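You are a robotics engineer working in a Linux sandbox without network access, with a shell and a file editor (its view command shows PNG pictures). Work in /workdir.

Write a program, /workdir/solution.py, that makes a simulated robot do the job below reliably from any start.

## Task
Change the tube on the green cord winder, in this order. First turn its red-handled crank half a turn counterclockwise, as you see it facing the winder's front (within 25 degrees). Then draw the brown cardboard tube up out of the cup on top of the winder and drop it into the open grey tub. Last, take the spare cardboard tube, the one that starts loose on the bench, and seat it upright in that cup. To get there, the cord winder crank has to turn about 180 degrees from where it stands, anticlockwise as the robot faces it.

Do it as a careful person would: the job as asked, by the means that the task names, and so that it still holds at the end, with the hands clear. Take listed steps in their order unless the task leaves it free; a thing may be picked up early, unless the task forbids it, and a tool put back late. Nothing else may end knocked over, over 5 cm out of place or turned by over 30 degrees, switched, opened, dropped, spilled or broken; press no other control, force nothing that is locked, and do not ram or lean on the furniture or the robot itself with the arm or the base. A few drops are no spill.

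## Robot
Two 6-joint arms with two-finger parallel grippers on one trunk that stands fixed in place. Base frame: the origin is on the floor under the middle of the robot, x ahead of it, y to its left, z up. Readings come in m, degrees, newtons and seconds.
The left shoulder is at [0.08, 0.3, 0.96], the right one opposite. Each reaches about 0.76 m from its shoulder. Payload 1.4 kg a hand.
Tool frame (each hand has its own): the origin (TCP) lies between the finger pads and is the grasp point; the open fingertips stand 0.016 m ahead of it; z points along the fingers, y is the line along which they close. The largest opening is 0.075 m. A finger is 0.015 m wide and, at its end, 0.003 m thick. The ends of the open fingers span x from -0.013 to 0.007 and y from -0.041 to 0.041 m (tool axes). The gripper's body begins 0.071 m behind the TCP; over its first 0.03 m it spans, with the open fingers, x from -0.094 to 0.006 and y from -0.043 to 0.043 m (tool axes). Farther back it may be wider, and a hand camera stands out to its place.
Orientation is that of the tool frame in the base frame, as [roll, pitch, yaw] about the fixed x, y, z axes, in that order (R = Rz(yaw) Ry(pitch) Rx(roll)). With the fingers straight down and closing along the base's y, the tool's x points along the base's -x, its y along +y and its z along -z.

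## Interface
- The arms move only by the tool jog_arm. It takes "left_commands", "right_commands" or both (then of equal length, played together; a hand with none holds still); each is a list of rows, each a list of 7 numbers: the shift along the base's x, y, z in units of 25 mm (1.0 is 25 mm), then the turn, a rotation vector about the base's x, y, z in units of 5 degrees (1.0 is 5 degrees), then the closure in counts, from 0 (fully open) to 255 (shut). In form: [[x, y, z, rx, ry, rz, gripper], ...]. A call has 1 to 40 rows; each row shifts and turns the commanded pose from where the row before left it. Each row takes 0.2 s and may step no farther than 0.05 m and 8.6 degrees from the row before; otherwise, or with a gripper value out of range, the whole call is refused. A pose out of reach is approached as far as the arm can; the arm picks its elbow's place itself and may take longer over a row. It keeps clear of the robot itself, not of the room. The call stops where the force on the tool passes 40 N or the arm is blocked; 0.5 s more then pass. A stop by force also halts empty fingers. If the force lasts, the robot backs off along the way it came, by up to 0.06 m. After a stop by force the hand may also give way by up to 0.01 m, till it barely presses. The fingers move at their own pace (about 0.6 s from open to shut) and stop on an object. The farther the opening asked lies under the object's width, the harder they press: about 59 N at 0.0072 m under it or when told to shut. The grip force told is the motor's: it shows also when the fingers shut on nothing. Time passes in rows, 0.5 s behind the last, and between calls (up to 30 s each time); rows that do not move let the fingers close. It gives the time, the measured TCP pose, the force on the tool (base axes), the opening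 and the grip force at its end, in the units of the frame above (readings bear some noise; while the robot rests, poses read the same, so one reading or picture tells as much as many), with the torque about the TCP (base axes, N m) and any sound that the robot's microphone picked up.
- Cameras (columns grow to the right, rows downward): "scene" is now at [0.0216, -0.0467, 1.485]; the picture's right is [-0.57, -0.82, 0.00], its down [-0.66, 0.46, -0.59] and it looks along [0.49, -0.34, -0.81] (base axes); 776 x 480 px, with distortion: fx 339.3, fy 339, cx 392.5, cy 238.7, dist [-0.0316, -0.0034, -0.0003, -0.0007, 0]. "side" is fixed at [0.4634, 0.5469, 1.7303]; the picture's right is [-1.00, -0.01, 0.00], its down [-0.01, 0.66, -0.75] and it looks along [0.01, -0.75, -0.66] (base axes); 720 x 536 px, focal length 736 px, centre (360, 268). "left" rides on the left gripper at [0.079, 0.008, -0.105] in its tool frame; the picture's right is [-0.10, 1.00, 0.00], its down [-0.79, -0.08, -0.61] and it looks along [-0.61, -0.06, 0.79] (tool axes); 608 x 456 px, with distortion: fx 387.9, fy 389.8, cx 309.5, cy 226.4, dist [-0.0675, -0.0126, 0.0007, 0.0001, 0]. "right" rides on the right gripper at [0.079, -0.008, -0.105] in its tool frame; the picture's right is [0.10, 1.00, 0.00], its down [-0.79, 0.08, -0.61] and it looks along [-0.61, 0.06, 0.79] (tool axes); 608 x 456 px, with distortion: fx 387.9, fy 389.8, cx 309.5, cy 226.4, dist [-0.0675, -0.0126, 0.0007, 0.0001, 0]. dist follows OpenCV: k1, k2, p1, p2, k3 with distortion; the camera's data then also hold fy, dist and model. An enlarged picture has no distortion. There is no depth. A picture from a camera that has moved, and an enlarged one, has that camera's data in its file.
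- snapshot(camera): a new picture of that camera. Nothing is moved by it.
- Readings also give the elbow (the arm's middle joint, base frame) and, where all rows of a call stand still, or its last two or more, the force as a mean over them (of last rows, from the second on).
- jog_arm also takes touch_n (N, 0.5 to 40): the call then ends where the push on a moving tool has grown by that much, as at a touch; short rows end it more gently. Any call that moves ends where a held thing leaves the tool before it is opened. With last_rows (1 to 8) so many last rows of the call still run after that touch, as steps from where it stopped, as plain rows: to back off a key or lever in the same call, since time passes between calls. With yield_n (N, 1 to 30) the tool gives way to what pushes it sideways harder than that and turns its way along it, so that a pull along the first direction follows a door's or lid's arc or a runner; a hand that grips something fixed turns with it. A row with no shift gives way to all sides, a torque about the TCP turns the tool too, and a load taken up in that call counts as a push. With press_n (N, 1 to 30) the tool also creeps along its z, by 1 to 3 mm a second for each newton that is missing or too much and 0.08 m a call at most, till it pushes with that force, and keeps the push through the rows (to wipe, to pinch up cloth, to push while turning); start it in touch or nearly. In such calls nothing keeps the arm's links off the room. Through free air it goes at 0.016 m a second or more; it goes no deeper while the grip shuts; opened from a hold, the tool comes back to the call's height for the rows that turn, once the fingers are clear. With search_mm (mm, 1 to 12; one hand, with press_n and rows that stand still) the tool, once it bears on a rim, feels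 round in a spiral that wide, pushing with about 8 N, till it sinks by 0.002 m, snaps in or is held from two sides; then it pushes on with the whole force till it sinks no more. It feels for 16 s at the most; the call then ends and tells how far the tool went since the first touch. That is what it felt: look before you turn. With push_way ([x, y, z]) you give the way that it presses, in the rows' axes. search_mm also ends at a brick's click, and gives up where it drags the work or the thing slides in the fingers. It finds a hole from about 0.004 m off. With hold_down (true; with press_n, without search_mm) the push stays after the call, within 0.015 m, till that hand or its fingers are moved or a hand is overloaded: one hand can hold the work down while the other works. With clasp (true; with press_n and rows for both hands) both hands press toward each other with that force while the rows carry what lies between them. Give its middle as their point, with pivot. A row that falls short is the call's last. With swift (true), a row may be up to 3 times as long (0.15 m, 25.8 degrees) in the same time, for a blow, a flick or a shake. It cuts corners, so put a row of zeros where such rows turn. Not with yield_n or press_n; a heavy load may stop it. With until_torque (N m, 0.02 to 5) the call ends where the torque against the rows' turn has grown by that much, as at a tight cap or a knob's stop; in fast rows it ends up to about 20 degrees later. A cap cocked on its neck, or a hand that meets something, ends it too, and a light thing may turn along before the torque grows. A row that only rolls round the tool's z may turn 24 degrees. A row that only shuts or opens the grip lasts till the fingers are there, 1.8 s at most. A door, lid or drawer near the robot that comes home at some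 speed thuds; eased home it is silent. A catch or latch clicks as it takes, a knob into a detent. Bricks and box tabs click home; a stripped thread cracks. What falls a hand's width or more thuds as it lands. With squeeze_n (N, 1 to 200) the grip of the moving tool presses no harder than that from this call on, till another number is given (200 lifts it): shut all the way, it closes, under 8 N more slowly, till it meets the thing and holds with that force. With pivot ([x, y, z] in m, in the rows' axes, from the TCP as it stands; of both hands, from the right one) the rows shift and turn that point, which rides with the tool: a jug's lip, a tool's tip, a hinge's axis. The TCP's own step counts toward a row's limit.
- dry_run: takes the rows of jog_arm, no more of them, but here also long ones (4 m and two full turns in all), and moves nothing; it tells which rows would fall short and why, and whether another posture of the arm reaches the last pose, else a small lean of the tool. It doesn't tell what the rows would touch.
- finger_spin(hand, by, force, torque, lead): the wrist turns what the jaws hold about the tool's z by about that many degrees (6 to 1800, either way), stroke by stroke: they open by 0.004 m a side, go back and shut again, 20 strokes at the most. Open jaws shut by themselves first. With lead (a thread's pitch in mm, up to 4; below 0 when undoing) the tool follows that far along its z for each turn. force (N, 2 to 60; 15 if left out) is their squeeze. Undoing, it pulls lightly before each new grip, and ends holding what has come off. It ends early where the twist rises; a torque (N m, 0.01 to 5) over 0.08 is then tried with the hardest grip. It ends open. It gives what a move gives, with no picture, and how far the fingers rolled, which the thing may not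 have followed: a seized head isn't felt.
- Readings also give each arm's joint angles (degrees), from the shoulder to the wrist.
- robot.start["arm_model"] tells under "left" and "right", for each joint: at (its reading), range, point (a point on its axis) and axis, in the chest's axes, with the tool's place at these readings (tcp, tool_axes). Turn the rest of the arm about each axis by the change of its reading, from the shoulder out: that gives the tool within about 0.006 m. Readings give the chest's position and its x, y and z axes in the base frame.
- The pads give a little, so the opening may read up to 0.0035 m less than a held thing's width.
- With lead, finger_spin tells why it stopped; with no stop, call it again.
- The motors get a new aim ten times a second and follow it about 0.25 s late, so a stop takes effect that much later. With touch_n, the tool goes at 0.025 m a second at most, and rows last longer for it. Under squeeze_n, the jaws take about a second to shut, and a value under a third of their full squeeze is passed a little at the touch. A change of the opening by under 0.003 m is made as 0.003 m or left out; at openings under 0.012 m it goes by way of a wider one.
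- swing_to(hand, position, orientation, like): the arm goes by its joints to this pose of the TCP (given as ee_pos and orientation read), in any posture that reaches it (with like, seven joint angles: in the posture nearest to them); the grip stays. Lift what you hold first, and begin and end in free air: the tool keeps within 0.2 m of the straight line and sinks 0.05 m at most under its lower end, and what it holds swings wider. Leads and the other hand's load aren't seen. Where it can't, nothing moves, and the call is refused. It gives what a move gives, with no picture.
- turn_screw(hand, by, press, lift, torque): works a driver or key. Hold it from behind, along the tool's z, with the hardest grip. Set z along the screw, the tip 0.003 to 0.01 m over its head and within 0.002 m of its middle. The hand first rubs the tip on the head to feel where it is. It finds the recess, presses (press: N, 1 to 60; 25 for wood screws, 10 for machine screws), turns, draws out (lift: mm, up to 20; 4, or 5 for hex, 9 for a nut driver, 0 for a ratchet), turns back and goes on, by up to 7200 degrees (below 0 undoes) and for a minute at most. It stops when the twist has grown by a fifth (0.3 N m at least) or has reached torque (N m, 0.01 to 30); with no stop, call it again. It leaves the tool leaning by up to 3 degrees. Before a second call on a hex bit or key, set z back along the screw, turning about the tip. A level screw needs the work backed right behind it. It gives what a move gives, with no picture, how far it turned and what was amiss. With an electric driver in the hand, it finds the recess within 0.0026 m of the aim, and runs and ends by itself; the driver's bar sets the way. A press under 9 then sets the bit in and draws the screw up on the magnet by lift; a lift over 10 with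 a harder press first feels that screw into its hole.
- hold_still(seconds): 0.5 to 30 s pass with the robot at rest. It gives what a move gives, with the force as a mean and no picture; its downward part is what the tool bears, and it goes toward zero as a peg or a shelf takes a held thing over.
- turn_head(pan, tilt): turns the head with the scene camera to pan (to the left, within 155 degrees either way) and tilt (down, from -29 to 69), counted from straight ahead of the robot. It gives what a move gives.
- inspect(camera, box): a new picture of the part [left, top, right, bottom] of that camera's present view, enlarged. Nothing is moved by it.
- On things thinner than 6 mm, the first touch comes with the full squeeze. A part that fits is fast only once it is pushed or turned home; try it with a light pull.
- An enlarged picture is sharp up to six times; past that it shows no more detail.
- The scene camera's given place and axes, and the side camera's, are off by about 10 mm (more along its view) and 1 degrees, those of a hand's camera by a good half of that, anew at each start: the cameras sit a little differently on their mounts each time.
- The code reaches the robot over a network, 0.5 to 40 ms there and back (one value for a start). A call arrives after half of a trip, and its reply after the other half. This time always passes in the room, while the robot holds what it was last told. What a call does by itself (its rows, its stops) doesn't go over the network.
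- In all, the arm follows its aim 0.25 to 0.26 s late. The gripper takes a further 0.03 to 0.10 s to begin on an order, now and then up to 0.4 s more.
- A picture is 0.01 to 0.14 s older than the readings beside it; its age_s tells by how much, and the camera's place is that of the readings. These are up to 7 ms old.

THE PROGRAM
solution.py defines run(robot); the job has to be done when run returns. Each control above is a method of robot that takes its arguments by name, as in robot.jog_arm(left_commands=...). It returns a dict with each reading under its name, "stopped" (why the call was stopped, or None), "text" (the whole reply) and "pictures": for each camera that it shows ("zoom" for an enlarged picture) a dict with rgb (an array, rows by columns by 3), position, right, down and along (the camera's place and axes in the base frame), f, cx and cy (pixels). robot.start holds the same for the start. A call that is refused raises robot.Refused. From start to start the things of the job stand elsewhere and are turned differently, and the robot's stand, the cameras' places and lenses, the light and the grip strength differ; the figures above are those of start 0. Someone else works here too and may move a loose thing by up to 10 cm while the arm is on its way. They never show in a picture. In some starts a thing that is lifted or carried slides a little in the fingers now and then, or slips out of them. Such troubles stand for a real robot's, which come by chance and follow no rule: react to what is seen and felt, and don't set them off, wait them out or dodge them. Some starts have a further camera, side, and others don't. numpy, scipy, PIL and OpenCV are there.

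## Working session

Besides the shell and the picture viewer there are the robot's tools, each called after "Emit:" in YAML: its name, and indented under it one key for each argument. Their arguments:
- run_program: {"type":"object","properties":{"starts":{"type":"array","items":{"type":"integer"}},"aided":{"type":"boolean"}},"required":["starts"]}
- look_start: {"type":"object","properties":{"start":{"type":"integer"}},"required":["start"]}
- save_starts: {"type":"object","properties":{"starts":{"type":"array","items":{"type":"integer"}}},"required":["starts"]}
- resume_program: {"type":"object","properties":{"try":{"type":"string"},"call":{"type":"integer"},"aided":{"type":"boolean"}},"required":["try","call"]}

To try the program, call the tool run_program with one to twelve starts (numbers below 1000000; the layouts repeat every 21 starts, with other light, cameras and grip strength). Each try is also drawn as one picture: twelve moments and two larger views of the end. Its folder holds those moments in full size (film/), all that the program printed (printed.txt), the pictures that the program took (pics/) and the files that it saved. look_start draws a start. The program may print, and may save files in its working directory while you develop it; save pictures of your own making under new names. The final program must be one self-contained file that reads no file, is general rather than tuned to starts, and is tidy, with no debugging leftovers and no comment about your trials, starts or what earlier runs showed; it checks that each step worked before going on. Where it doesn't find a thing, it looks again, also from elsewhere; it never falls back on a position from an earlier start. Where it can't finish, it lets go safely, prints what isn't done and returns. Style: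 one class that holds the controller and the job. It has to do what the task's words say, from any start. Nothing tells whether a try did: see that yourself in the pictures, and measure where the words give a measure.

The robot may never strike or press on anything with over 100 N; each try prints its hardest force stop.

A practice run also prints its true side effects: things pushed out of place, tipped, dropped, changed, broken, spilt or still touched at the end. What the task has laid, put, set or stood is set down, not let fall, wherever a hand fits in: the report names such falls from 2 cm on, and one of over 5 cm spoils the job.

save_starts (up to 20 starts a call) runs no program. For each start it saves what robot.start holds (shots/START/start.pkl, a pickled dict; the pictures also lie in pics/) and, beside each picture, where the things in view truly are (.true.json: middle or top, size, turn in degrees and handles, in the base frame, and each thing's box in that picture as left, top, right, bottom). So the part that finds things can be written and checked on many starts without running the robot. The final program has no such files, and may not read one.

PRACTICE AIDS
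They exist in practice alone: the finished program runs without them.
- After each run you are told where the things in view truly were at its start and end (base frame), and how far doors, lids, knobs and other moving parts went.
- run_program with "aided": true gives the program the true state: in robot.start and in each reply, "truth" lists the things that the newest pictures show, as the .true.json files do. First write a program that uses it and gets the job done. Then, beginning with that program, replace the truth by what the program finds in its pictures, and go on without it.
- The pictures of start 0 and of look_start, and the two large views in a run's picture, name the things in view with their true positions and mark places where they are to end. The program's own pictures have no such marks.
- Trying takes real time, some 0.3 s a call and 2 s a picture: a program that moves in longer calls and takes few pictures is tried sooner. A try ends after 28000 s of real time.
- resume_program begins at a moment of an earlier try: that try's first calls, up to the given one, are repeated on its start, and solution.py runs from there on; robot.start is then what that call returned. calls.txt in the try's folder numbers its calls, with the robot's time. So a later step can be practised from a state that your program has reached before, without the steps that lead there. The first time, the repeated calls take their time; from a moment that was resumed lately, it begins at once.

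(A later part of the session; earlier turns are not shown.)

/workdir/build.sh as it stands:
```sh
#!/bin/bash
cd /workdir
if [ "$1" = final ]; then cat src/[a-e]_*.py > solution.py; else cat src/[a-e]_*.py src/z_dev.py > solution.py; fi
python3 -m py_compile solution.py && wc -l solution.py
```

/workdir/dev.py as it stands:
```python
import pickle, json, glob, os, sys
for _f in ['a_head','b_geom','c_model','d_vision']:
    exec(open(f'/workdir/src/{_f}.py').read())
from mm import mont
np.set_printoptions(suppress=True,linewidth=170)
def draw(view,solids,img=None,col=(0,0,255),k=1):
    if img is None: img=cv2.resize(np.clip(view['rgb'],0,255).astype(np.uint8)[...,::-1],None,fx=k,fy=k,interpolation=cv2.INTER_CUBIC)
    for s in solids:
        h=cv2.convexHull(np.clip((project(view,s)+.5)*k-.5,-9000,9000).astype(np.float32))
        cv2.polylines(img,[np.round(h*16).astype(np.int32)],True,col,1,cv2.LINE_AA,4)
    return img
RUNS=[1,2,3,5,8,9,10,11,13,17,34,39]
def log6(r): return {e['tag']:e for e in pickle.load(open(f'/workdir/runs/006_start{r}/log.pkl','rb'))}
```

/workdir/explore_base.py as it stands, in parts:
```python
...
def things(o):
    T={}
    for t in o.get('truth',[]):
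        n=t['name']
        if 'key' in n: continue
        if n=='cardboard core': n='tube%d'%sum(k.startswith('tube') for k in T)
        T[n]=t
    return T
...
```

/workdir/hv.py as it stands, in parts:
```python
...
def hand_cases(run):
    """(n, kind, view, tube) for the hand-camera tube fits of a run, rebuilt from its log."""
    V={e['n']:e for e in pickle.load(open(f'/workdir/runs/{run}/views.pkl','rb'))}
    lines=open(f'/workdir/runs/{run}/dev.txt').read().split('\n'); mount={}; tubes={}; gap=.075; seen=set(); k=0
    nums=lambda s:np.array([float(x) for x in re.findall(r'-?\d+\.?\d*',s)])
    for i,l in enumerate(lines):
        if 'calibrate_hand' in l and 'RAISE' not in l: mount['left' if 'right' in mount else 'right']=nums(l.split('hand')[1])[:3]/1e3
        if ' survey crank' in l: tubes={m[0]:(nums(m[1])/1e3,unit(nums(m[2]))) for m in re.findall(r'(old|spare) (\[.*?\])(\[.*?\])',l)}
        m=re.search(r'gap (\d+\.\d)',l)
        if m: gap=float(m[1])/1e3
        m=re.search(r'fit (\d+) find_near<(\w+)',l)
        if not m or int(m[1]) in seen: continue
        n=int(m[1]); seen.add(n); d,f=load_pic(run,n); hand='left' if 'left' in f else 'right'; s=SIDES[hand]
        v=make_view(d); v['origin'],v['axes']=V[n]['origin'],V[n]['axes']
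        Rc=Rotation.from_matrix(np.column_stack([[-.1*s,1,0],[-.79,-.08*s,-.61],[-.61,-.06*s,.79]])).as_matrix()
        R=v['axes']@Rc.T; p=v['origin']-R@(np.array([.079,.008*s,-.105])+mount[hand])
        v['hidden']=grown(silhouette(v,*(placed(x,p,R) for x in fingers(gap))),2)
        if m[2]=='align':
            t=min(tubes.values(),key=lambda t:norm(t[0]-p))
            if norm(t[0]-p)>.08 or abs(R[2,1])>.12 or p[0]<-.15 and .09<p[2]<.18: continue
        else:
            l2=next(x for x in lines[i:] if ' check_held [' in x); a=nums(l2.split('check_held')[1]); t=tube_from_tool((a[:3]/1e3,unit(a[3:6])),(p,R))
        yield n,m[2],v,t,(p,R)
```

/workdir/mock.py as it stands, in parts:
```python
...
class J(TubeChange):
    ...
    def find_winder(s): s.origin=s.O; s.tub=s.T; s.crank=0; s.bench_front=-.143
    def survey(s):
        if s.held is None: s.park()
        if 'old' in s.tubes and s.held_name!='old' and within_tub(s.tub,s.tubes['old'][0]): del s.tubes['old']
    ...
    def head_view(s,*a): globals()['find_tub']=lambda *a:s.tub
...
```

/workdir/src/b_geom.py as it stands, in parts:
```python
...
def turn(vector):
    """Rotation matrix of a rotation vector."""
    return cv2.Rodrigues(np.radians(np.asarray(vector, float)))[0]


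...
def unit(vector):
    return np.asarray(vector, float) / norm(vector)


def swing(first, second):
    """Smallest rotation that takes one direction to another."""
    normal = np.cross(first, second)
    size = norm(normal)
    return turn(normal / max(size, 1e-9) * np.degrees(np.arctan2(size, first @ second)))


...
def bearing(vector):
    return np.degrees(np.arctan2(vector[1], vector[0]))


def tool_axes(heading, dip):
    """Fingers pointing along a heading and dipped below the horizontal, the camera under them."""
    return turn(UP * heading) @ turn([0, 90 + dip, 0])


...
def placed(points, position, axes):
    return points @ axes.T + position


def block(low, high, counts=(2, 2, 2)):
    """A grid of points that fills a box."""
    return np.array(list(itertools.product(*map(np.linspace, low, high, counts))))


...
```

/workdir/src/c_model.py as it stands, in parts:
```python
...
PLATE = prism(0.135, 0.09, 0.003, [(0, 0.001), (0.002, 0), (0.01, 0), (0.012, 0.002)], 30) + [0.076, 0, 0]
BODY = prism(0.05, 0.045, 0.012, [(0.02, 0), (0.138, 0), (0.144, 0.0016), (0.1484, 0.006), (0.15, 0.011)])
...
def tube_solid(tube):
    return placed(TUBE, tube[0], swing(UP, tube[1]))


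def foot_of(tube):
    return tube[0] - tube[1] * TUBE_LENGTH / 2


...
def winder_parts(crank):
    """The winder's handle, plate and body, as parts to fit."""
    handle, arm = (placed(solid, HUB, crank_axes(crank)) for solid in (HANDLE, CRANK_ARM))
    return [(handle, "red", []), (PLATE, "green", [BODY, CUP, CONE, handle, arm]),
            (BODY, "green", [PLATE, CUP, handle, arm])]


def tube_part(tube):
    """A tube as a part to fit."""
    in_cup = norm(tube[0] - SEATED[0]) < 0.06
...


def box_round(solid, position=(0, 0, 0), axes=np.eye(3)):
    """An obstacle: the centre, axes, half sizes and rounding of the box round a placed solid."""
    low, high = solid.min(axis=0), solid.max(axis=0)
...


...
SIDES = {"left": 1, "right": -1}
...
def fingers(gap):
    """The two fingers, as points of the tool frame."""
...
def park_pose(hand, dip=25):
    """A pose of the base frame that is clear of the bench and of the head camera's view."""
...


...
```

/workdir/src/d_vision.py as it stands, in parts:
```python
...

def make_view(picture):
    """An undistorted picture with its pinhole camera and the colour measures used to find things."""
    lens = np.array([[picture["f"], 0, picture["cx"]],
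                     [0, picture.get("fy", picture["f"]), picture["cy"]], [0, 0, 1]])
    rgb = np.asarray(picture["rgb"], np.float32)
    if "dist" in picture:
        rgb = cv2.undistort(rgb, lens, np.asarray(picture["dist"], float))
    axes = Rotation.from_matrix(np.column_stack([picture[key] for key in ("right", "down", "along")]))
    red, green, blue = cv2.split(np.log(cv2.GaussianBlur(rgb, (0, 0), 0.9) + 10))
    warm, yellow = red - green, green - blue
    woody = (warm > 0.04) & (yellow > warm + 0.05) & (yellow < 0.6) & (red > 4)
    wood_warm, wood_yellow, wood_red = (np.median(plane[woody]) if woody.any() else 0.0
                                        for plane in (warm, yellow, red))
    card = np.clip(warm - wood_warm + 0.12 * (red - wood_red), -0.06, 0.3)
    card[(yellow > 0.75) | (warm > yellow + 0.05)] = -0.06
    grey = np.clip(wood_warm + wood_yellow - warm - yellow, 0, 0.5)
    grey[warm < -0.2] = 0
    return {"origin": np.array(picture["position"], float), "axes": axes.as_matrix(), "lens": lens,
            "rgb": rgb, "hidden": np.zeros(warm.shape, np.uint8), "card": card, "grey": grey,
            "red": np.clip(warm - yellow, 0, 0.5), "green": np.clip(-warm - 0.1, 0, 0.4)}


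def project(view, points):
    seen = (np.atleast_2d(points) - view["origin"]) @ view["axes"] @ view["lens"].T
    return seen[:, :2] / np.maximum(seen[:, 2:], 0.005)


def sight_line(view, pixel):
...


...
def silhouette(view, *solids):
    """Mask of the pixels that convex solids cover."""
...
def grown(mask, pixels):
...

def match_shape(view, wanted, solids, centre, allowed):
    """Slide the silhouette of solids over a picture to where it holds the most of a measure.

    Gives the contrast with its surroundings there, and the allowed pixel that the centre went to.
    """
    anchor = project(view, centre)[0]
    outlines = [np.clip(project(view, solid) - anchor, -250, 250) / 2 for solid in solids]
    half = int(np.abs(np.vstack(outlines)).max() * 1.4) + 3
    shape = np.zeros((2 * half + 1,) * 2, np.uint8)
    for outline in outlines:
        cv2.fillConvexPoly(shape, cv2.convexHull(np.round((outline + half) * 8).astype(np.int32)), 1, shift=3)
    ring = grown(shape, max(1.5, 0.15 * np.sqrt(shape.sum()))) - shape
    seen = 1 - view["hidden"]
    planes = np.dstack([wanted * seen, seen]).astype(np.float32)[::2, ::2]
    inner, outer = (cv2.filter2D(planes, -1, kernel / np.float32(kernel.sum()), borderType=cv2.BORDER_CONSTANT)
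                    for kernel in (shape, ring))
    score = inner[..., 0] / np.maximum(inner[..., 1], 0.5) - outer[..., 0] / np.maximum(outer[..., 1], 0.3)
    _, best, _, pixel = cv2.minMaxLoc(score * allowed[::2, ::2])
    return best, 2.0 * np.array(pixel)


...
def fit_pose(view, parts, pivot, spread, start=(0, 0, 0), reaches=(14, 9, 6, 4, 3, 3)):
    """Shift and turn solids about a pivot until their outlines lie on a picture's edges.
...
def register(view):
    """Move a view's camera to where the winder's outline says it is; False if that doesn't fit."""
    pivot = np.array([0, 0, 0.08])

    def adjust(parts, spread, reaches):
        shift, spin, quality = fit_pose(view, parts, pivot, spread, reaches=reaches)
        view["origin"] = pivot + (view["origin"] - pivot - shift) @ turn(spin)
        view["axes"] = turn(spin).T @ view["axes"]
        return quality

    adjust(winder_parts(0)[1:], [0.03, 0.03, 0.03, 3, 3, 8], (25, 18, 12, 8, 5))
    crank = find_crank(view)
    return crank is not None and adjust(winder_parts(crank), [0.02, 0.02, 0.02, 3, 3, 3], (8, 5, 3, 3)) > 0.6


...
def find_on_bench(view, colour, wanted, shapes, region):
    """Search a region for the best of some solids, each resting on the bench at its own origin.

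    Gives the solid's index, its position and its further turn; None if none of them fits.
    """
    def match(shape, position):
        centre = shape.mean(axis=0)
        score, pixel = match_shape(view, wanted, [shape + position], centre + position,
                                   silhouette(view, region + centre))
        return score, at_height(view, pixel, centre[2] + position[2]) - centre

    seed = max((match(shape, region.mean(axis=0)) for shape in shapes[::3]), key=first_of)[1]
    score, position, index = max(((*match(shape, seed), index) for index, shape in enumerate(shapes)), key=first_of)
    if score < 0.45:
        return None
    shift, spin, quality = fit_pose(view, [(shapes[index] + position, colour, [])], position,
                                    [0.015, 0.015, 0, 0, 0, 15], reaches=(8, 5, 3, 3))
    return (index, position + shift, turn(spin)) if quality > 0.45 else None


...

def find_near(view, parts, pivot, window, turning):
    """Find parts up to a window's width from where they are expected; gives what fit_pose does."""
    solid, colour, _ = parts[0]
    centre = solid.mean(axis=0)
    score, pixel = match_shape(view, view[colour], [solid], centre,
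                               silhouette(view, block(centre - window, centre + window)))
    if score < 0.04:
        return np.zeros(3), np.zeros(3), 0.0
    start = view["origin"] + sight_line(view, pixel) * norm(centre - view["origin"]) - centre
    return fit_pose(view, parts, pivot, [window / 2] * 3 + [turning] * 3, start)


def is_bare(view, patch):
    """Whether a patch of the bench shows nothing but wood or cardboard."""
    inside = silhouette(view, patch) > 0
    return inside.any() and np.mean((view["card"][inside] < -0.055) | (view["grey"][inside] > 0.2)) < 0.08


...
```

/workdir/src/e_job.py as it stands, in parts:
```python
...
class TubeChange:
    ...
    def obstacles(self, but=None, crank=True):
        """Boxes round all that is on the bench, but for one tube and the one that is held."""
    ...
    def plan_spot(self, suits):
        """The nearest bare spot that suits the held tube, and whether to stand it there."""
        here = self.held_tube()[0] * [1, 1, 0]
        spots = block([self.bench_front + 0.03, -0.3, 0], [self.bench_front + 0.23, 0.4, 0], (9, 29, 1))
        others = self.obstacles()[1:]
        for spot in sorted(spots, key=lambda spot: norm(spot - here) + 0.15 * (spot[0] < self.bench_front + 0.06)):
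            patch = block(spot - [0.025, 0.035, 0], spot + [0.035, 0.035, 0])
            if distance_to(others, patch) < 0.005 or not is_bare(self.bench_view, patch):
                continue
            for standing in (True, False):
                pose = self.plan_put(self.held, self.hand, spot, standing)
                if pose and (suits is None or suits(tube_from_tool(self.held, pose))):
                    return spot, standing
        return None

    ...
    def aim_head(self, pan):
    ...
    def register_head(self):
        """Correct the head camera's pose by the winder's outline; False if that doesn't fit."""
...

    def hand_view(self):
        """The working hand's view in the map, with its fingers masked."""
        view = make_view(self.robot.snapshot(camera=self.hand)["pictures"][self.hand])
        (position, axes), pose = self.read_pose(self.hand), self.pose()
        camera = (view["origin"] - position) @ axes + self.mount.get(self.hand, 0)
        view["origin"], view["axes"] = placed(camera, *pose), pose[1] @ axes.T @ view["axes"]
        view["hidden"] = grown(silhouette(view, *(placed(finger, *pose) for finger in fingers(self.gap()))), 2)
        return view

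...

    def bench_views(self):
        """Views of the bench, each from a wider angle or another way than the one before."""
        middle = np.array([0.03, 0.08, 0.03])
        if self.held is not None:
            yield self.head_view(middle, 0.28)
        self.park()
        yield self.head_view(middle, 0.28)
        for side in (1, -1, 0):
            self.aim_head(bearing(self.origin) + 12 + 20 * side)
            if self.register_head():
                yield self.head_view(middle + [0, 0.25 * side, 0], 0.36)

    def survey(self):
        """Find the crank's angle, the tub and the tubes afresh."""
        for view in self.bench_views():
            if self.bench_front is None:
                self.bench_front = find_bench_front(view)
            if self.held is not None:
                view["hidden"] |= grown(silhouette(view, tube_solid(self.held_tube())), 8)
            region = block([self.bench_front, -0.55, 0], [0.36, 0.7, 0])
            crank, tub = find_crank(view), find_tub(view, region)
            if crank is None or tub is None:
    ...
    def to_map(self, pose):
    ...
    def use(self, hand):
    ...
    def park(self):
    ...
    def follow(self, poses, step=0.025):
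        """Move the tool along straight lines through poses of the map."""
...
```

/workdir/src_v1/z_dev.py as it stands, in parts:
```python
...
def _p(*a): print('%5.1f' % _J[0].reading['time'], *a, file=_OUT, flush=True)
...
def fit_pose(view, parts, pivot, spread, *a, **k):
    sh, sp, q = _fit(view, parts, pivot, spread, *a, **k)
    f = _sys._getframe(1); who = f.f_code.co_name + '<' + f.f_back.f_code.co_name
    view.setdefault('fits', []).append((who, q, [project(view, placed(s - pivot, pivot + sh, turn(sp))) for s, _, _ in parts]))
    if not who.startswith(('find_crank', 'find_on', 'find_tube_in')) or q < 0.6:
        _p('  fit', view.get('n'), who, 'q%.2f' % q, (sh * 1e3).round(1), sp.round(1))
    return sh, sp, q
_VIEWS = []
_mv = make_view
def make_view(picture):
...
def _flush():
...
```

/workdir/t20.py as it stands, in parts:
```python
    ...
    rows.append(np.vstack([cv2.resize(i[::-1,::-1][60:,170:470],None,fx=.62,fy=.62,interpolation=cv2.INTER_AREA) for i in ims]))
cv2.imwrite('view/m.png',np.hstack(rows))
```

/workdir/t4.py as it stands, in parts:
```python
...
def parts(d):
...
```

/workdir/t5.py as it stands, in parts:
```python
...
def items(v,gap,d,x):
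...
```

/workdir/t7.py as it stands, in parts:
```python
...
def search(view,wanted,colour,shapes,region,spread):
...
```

```bash
cd /workdir && cat > sub.py <<'EOF'
B,C,D,E,Z=('/workdir/src/%s.py'%x for x in('b_geom','c_model','d_vision','e_job','z_dev'))
def sub(f,a,b,n=1):
    s=open(f).read(); assert s.count(a)>=1,(f,a); assert n==0 or s.count(a)==n,(f,a,s.count(a)); open(f,'w').write(s.replace(a,b))
def span(f,a,b,new):
    s=open(f).read(); i=s.index(a); j=s.index(b,i+1); open(f,'w').write(s[:i]+new+s[j:])
EOF
python3 - <<'EOF'
from sub import *
span(D,'def make_view(','def project(','''def make_view(picture, close=False):
    """An undistorted picture with its pinhole camera and the colour measures used to find things.

    From afar, cardboard is told by how it differs from the bench's wood.  Close up it is what is
    brown, or black in the shade of the fingers.
    """
    lens = np.array([[picture["f"], 0, picture["cx"]],
                     [0, picture.get("fy", picture["f"]), picture["cy"]], [0, 0, 1]])
    rgb = np.asarray(picture["rgb"], np.float32)
    if "dist" in picture:
        rgb = cv2.undistort(rgb, lens, np.asarray(picture["dist"], float))
    axes = Rotation.from_matrix(np.column_stack([picture[key] for key in ("right", "down", "along")]))
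    red, green, blue = cv2.split(np.log(cv2.GaussianBlur(rgb, (0, 0), 0.9) + 10))
    warm, yellow = red - green, green - blue
    woody = (warm > 0.04) & (yellow > warm + 0.05) & (yellow < 0.6) & (red > 4)
    wood_warm, wood_yellow, wood_red = (np.median(plane[woody]) if woody.any() else 0.0
                                        for plane in (warm, yellow, red))
    if close:
        card = np.clip(warm + np.clip(3.7 - green, 0, 0.5) * (warm > -0.05), 0, 0.45) * (warm < yellow + 0.35)
    else:
        card = np.clip(warm - wood_warm + 0.12 * (red - wood_red), -0.06, 0.3)
        card[(yellow > 0.75) | (warm > yellow + 0.05)] = -0.06
    grey = np.clip(wood_warm + wood_yellow - warm - yellow, 0, 0.5)
    grey[warm < -0.2] = 0
    return {"origin": np.array(picture["position"], float), "axes": axes.as_matrix(), "lens": lens,
            "rgb": rgb, "hidden": np.zeros(warm.shape, np.uint8), "card": card, "grey": grey,
            "red": np.clip(warm - yellow, 0, 0.5), "green": np.clip(-warm - 0.1, 0, 0.4)}


''')
span(D,'def match_shape(','    ring = grown(','''def match_shape(view, wanted, solids, centre, allowed, front=()):
    """Slide what shows of solids behind others over a picture to where it holds the most of a measure.

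    Gives the contrast with its surroundings there, and the allowed pixel that the centre went to.
    """
    anchor = project(view, centre)[0]
    outlines = [np.clip(project(view, solid) - anchor, -250, 250) / 2 for solid in (*solids, *front)]
    half = int(np.abs(np.vstack(outlines[:len(solids)])).max() * 1.4) + 3
    shape = np.zeros((2 * half + 1,) * 2, np.uint8)
    for index, outline in enumerate(outlines):
        hull = cv2.convexHull(np.round((outline + half) * 8).astype(np.int32))
        cv2.fillConvexPoly(shape, hull, int(index < len(solids)), shift=3)
''')
sub(D,'kernel / np.float32(kernel.sum())','kernel / np.float32(kernel.sum() + 1e-3)')
span(D,'def find_near(','def is_bare(','''def find_near(view, parts, pivot, window, turning):
    """Find parts up to a window's width from where they are expected; gives what fit_pose does."""
    solid, colour, front = parts[0]
    centre = solid.mean(axis=0)
    _, pixel = match_shape(view, view[colour], [solid], centre,
                           silhouette(view, block(centre - window, centre + window)), front)
    matched = view["origin"] + sight_line(view, pixel) * norm(centre - view["origin"]) - centre
    fits = [fit_pose(view, parts, pivot, [window / 2] * 3 + [turning] * 3, start) for start in (matched, np.zeros(3))]
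    return max(fits, key=lambda fit: fit[2])


''')
sub(E,'make_view(self.robot.snapshot(camera=self.hand)["pictures"][self.hand])','make_view(self.robot.snapshot(camera=self.hand)["pictures"][self.hand], close=True)')
sub(Z,'''def make_view(picture):
    _flush(); v = _mv(picture)''','''def make_view(picture, close=False):
    _flush(); v = _mv(picture, close)''')
sub('hv.py',"v=make_view(d); v['origin']","v=make_view(d,True); v['origin']")
EOF
cat > t21.py <<'EOF'
from hv import *
rng=np.random.default_rng(0); ims=[]
for run in sys.argv[1:]:
  for n,kind,v,t,pose in hand_cases(run):
    def fit(t): 
        if kind=='align': s,sp,q=find_near(v,[tube_part(t)],pose[0],.02,1.5); return q,(placed(t[0]-pose[0],pose[0]+s,turn(sp)),turn(sp)@t[1])
        s,sp,q=find_near(v,[tube_part(t)],t[0],.016,3); return q,(t[0]+s,turn(sp)@t[1])
    q,t0=fit(t); res=[]
    for k in range(4):
        d=rng.uniform(-1,1,3)*.012
        if kind=='align': v['origin']=v['origin']+d; q1,t1=fit(t); v['origin']=v['origin']-d; t1=(t1[0]-d,t1[1])
        else: d=d@pose[1]*[1,.1,.6]@pose[1].T; q1,t1=fit((t[0]+d,t[1]))
        res.append((q1,norm(foot_of(t1)-foot_of(t0))*1e3))
    print(run[-3:],n,kind[0],'q%.2f'%q,((t0[0]-t[0])*1e3).round().astype(int),'minq %.2f maxerr %.1f'%(min(r[0] for r in res),max(r[1] for r in res)),end=' | ' if len(ims)%2==0 else '\n')
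    im=draw(v,[tube_solid(t0)],col=(0,255,0) if q>.6 else (0,0,255))[::-1,::-1][60:,190:450].copy(); cv2.putText(im,'%s %d'%(run[-3:],n),(5,25),0,.9,(0,255,255),2); ims.append(cv2.resize(im,None,fx=.5,fy=.5,interpolation=cv2.INTER_AREA))
while len(ims)%12: ims.append(ims[0]*0)
cv2.imwrite('view/m.png',np.vstack([np.hstack(ims[i:i+12]) for i in range(0,len(ims),12)]))
EOF
python3 t21.py 008_start107 008_start109 008_start114
```

```text
107 9 a q0.96 [-6  3 -2] minq 0.96 maxerr 0.1 | 107 10 a q0.96 [ 2 -3  1] minq 0.96 maxerr 0.0
107 11 c q0.99 [ 0  0 16] minq 0.58 maxerr 17.5 | 107 12 c q0.99 [-1  0 16] minq 0.99 maxerr 0.0
107 13 c q0.99 [-1  0 16] minq 0.55 maxerr 26.0 | 107 20 a q0.99 [ 1  0 -5] minq 0.99 maxerr 0.2
107 22 a q0.97 [ 1  0 -5] minq 0.97 maxerr 0.1 | 107 23 a q0.98 [-2  1  0] minq 0.98 maxerr 0.1
107 24 c q1.00 [1 2 1] minq 1.00 maxerr 0.0 | 107 25 c q1.00 [1 2 1] minq 1.00 maxerr 0.1
107 29 a q0.98 [3 4 1] minq 0.98 maxerr 0.1 | 107 30 a q0.97 [ 0 -2  0] minq 0.96 maxerr 0.0
107 31 c q0.87 [ 0  1 -1] minq 0.80 maxerr 0.2 | 107 32 c q0.98 [ 0  1 -1] minq 0.98 maxerr 0.0
107 33 c q0.95 [ 0  1 -1] minq 0.95 maxerr 0.0 | 107 35 c q0.93 [ 0  1 -1] minq 0.76 maxerr 7.2
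107 37 c q0.91 [ 0  1 -1] minq 0.88 maxerr 0.4 | 107 39 c q1.00 [1 1 0] minq 0.59 maxerr 8.4
109 14 a q0.98 [-5 -1  0] minq 0.98 maxerr 0.3 | 109 15 a q0.99 [ 0 -1  1] minq 0.99 maxerr 0.1
109 17 a q0.96 [0 0 0] minq 0.96 maxerr 0.3 | 109 18 a q1.00 [ 0 -2  1] minq 1.00 maxerr 0.0
109 19 c q0.97 [1 0 1] minq 0.97 maxerr 0.1 | 109 20 c q0.43 [-5 -1 -1] minq 0.45 maxerr 12.7
109 21 c q0.45 [-4 -1 -1] minq 0.41 maxerr 11.2 | 114 14 a q0.97 [-1  1 -3] minq 0.97 maxerr 0.3
114 15 a q0.99 [-2  1  0] minq 0.99 maxerr 0.0 | 114 16 c q1.00 [ 1 -1  0] minq 1.00 maxerr 0.0
114 17 c q0.96 [ 1 -1  0] minq 0.96 maxerr 0.0 | 114 18 c q1.00 [ 1 -1  0] minq 0.99 maxerr 0.0
114 22 a q0.91 [-1 -9 10] minq 0.91 maxerr 0.1 | 114 23 a q0.85 [-1  0  0] minq 0.85 maxerr 0.1
114 24 c q0.84 [0 1 0] minq 0.84 maxerr 0.0 | 114 25 c q1.00 [-1  1  0] minq 1.00 maxerr 0.1
114 29 a q0.99 [ 2  7 -7] minq 0.99 maxerr 0.1 | 114 30 a q0.98 [-2  2 -1] minq 0.98 maxerr 0.0
114 31 c q0.72 [-3 -2 -1] minq 0.72 maxerr 0.2 | 114 32 c q1.00 [1 0 0] minq 1.00 maxerr 0.0
114 33 c q0.93 [ 1 -1  0] minq 0.93 maxerr 0.0 | 114 35 c q0.98 [ 0 -1  0] minq 0.98 maxerr 0.1
114 37 c q0.96 [ 1 -1  0] minq 0.93 maxerr 0.1 | 
```

View /workdir/view/m.png

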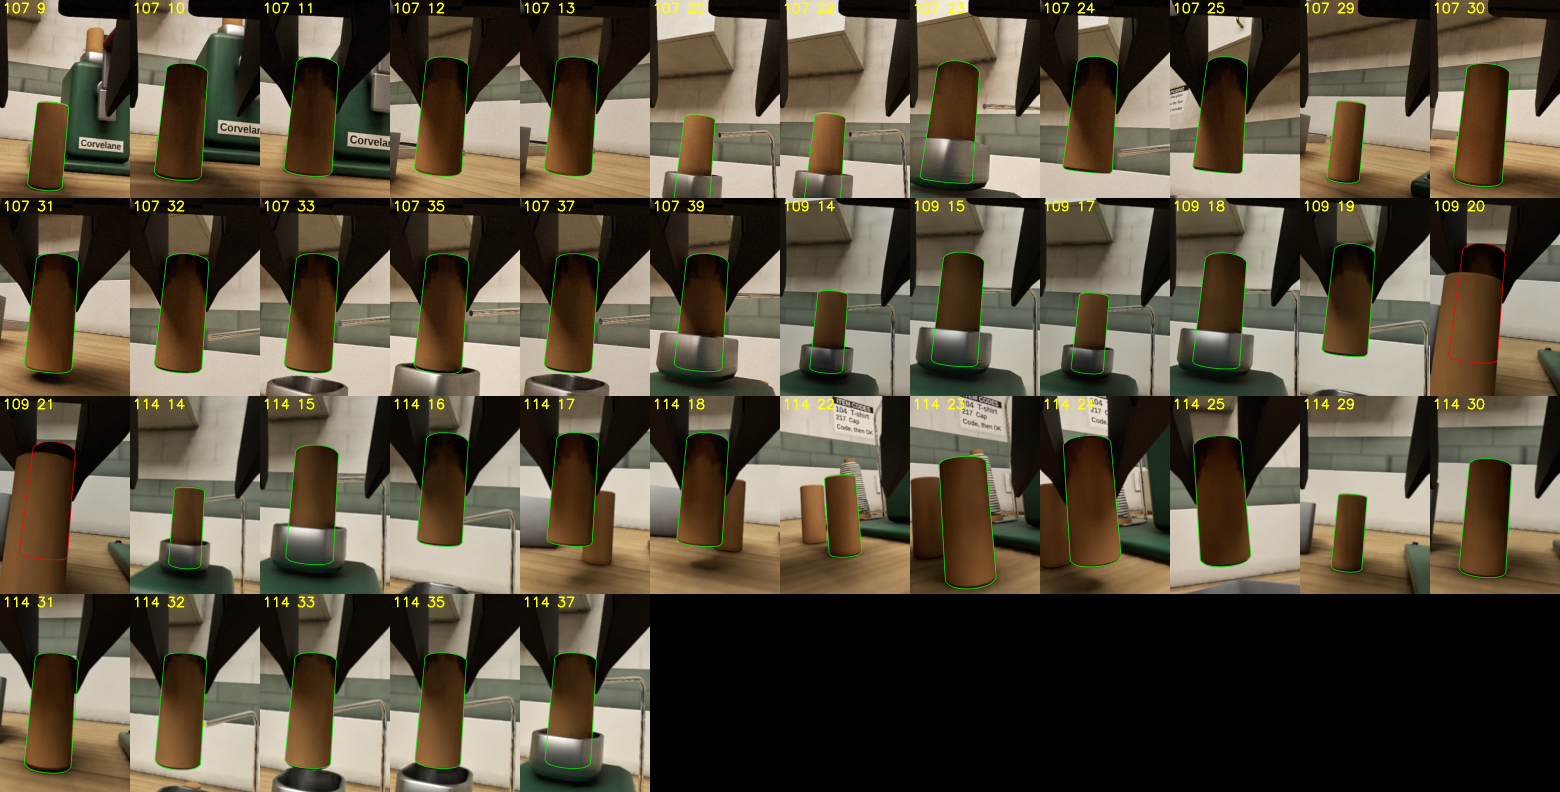

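```bash
cd /workdir && python3 - <<'EOF'
from sub import *
sub(D,'''    adjust(winder_parts(0)[1:], [0.03''','''    _, pixel = match_shape(view, view["green"], [PLATE, BODY], pivot, silhouette(view, block(pivot - 0.1, pivot + 0.1)))
    view["axes"] = swing(sight_line(view, pixel), unit(pivot - view["origin"])) @ view["axes"]
    adjust(winder_parts(0)[1:], [0.03''')
sub(D,'if quality > 0.45 else None','if quality > 0.6 else None')
sub(E,'''    def hand_view(self):
        """The working hand's view in the map, with its fingers masked."""
        view = make_view(self.robot.snapshot(camera=self.hand)["pictures"][self.hand], close=True)''','''    def hand_view(self, close=True):
        """The working hand's view in the map, with its fingers masked."""
        view = make_view(self.robot.snapshot(camera=self.hand)["pictures"][self.hand], close)''')
span(E,'    def bench_views(','    def survey(','''    def bench_views(self):
        """Views of the bench: from the head, then with the head turned, then from each hand."""
        middle = np.array([0.03, 0.08, 0.03])
        if self.held is not None:
            yield self.head_view(middle, 0.28)
        self.park()
        yield self.head_view(middle, 0.28)
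        for side in (1, -1, 0):
            self.aim_head(bearing(self.origin) + 12 + 20 * side)
            if self.register_head():
                yield self.head_view(middle + [0, 0.25 * side, 0], 0.36)
        for hand in SIDES if self.held is None else ():
            self.use(hand)
            parked = self.to_map(park_pose(hand))
            self.follow([(parked[0], tool_axes(0.7 * bearing(middle - parked[0]), 52))])
            view = self.hand_view(close=False)
            self.follow([parked])
            if register(view):
                yield view

''')
sub(E,'''        others = self.obstacles()[1:]
''','''        others = self.obstacles()[1:]
        others += [box_round(block([-0.07, -0.025, 0], [0.07, 0.025, 0]), tube[0] * [1, 1, 0])
                   for name, tube in self.tubes.items() if name != self.held_name]
''')
sub(Z,'''    if not who.startswith(('find_crank', 'find_on', 'find_tube_in')) or q < 0.6:
''','''    if who.startswith('find_near'): return sh, sp, q
    if not who.startswith(('find_crank', 'find_on', 'find_tube_in', 'adjust')) or q < 0.75:
''')
sub(Z,'''_VIEWS = []
''','''_fn = find_near
def find_near(view, parts, pivot, *a):
    old = list(view.get('fits', [])); sh, sp, q = _fn(view, parts, pivot, *a); who = 'find_near<' + _sys._getframe(1).f_code.co_name
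    view['fits'] = old + [(who, q, [project(view, placed(s - pivot, pivot + sh, turn(sp))) for s, _, _ in parts])]
    _p('  fit', view.get('n'), who, 'q%.2f' % q, (sh * 1e3).round(1), sp.round(1)); return sh, sp, q
_VIEWS = []
''')
EOF
cat > rep.py <<'EOF'
import sys,re,glob
for d in sys.argv[1:]:
  for run in sorted(glob.glob(f'/workdir/runs/{d}*')):
    L=open(run+'/dev.txt').read().split('\n'); out=[]; minq=1; slides=[]; prev=None; F=0
    for l in L:
        t=l[:5].strip()
        m=re.search(r'fit (\d+) (\S+) q(\d\.\d+) \[(.*?)\]',l)
        if m and float(m[3])<.7 and 'sight' not in m[2]: out.append(f'v{m[1]}:{m[2].split("<")[-1][:10]} q{m[3]}')
        if 'RAISE' in l: out.append(t+' '+re.search(r'RAISE in (.*?\))',l)[1].replace('RuntimeError',''))
        m=re.search(r'slide (\S+)',l)
        if m and float(m[1])>4: out.append(f'{t} slide {m[1]}')
        m=re.search(r'(\w+) == done (\w)',l)
        if m and (m[1]=='set_down' or m[2]=='l'): out.append(f'{t} {m[1]}:{m[2]}')
        m=re.search(r'F\[(.*?)\]',l)
        if m: F=max(F,max(abs(int(x)) for x in m[1].split()))
        m=re.search(r"gap \S+ (\[.*\])",l)
        if m: out.append(t+' '+m[1][:70])
        if ' survey crank' in l:
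            nums=lambda s:[float(x) for x in re.findall(r'-?\d+\.?\d*',s)]
            cur={k:nums(v)[:2] for k,v in re.findall(r'(tub|spare) (\[.*?\])',l)}
            for k in cur:
                if prev and max(abs(a-b) for a,b in zip(cur[k],prev[k]))>8 and max(map(abs,cur[k]))>9: out.append(f'{t} {k} {prev[k]}>{cur[k]}')
            prev=cur
    print(run.split('/')[-1],'F',F,'; '.join(out)[:900])
EOF
./build.sh; export OMP_NUM_THREADS=1; python3 mock.py 2 9 11 12 13 20 2>&1 | grep -v -i 'gimbal\|as_euler' | sed 's/stroke //g' | cut -c1-330; python3 rep.py 008_start116 008_start114
```

```text
1349 solution.py
2 r:spare h-11 d24 | ->[-63 150  -2] h32 d24 | r-8 d25 | r-23 d25 | r:old h18 d15 | ->[-83 277  33] h41 d10 | r:spare h32 d24 | ->[  0   0 157] h18 d20 t119 cpu5 
9 r-8 d25 | r-23 d25 | r:old h10 d30 | ->[ 12 150  -2] h17 d30 | l:old h-31 d30 | ->[ 90 291  34] h-17 d20 | r:spare h9 d27 | ->[  0   0 157] h10 d27 t111 cpu10 
11 r:spare h-18 d10 | ->[-63 150  -2] h17 d10 | r-8 d25 | r-23 d25 | r:old h5 d30 | ->[ 39 210  64] h19 d30 | r:spare h23 d30 | ->[  0   0 157] h5 d30 t101 cpu6 
12 r:spare h3 d27 | ->[-63 150  -2] h39 d27 | r-8 d25 | r-23 d25 | r:old h10 d30 | ->[-72 253  18] h41 d40 | r:spare h39 d30 | ->[  0   0 157] h16 d30 t111 cpu4 
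13 r:spare h-16 d21 | ->[-63 150  -2] h24 d21 | r-8 d25 | r-23 d25 | r:old h15 d27 | ->[ 36 180  34] h34 d20 | r:spare h24 d30 | ->[  0   0 157] h15 d30 t112 cpu5 
20 r-8 d25 | r-23 d25 | r:old h15 d27 | ->[-63 250  -2] h-2 d27 | l:old h-21 d30 | ->[ 57 252  16] h-17 d30 | r:spare h32 d30 | ->[  0   0 157] h15 d30 t113 cpu18 
008_start116 F 10 v10:align q0.65; 32.5 slide 11.7; 41.5 set_down:r; 45.5 spare [-98.0, 20.3]>[-59.9, 151.7]
008_start114 F 15 v17:check_held q0.55; v17:check_held q0.32; v17:check_held q0.47; v17:check_held q0.32; v17:check_held q0.39; v18:check_held q0.62; v18:check_held q0.56; v18:check_held q0.58; v18:check_held q0.50; v18:check_held q0.56; 93.5 set_down:r; v19:find_tubes q0.53; 98.3 spare [67.3, 149.8]>[112.6, 146.3]; v23:align q0.66; v24:check_held q0.42; v24:check_held q0.52; v24:check_held q0.42; v24:check_held q0.51; v24:check_held q0.40; 119.7 pick:l; v25:check_held q0.10; v25:check_held q0.21; v25:check_held q0.15; v25:check_held q0.14; v25:check_held q0.25; 129.6 drop_into_tub:l; 134.8 spare [112.6, 146.3]>[67.1, 149.9]
```

```bash
cd /workdir && python3 - <<'EOF'
from sub import *
sub(E,'spot + [0.035, 0.035, 0])','spot + [0.035, 0.035, 0], (4, 5, 1))')
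EOF
./build.sh; export OMP_NUM_THREADS=1; python3 mock.py 2 9 12 20 2>&1 | grep -v -i 'gimbal\|as_euler' | sed 's/stroke //g' | cut -c1-330
```

```text
1349 solution.py
2 r:spare h-11 d24 | ->[-63 150  -2] h32 d24 | r-8 d25 | r-23 d25 | r:old h18 d15 | ->[-83 277  33] h41 d10 | r:spare h32 d24 | ->[  0   0 157] h18 d20 t119 cpu5 
9 r-8 d25 | r-23 d25 | r:old h10 d30 | ->[-63 150  -2] h26 d30 | l:old h-34 d30 | ->[ 90 291  34] h-17 d20 | r:spare h9 d27 | ->[  0   0 157] h10 d27 t110 cpu11 
12 r:spare h3 d27 | ->[-63 150  -2] h39 d27 | r-8 d25 | r-23 d25 | r:old h10 d30 | ->[-72 253  18] h41 d40 | r:spare h39 d30 | ->[  0   0 157] h16 d30 t111 cpu3 
20 r-8 d25 | r-23 d25 | r:old h15 d27 | ->[-63 250  -2] h-2 d27 | l:old h-21 d30 | ->[ 57 252  16] h-17 d30 | r:spare h32 d30 | ->[  0   0 157] h15 d30 t113 cpu15 
```

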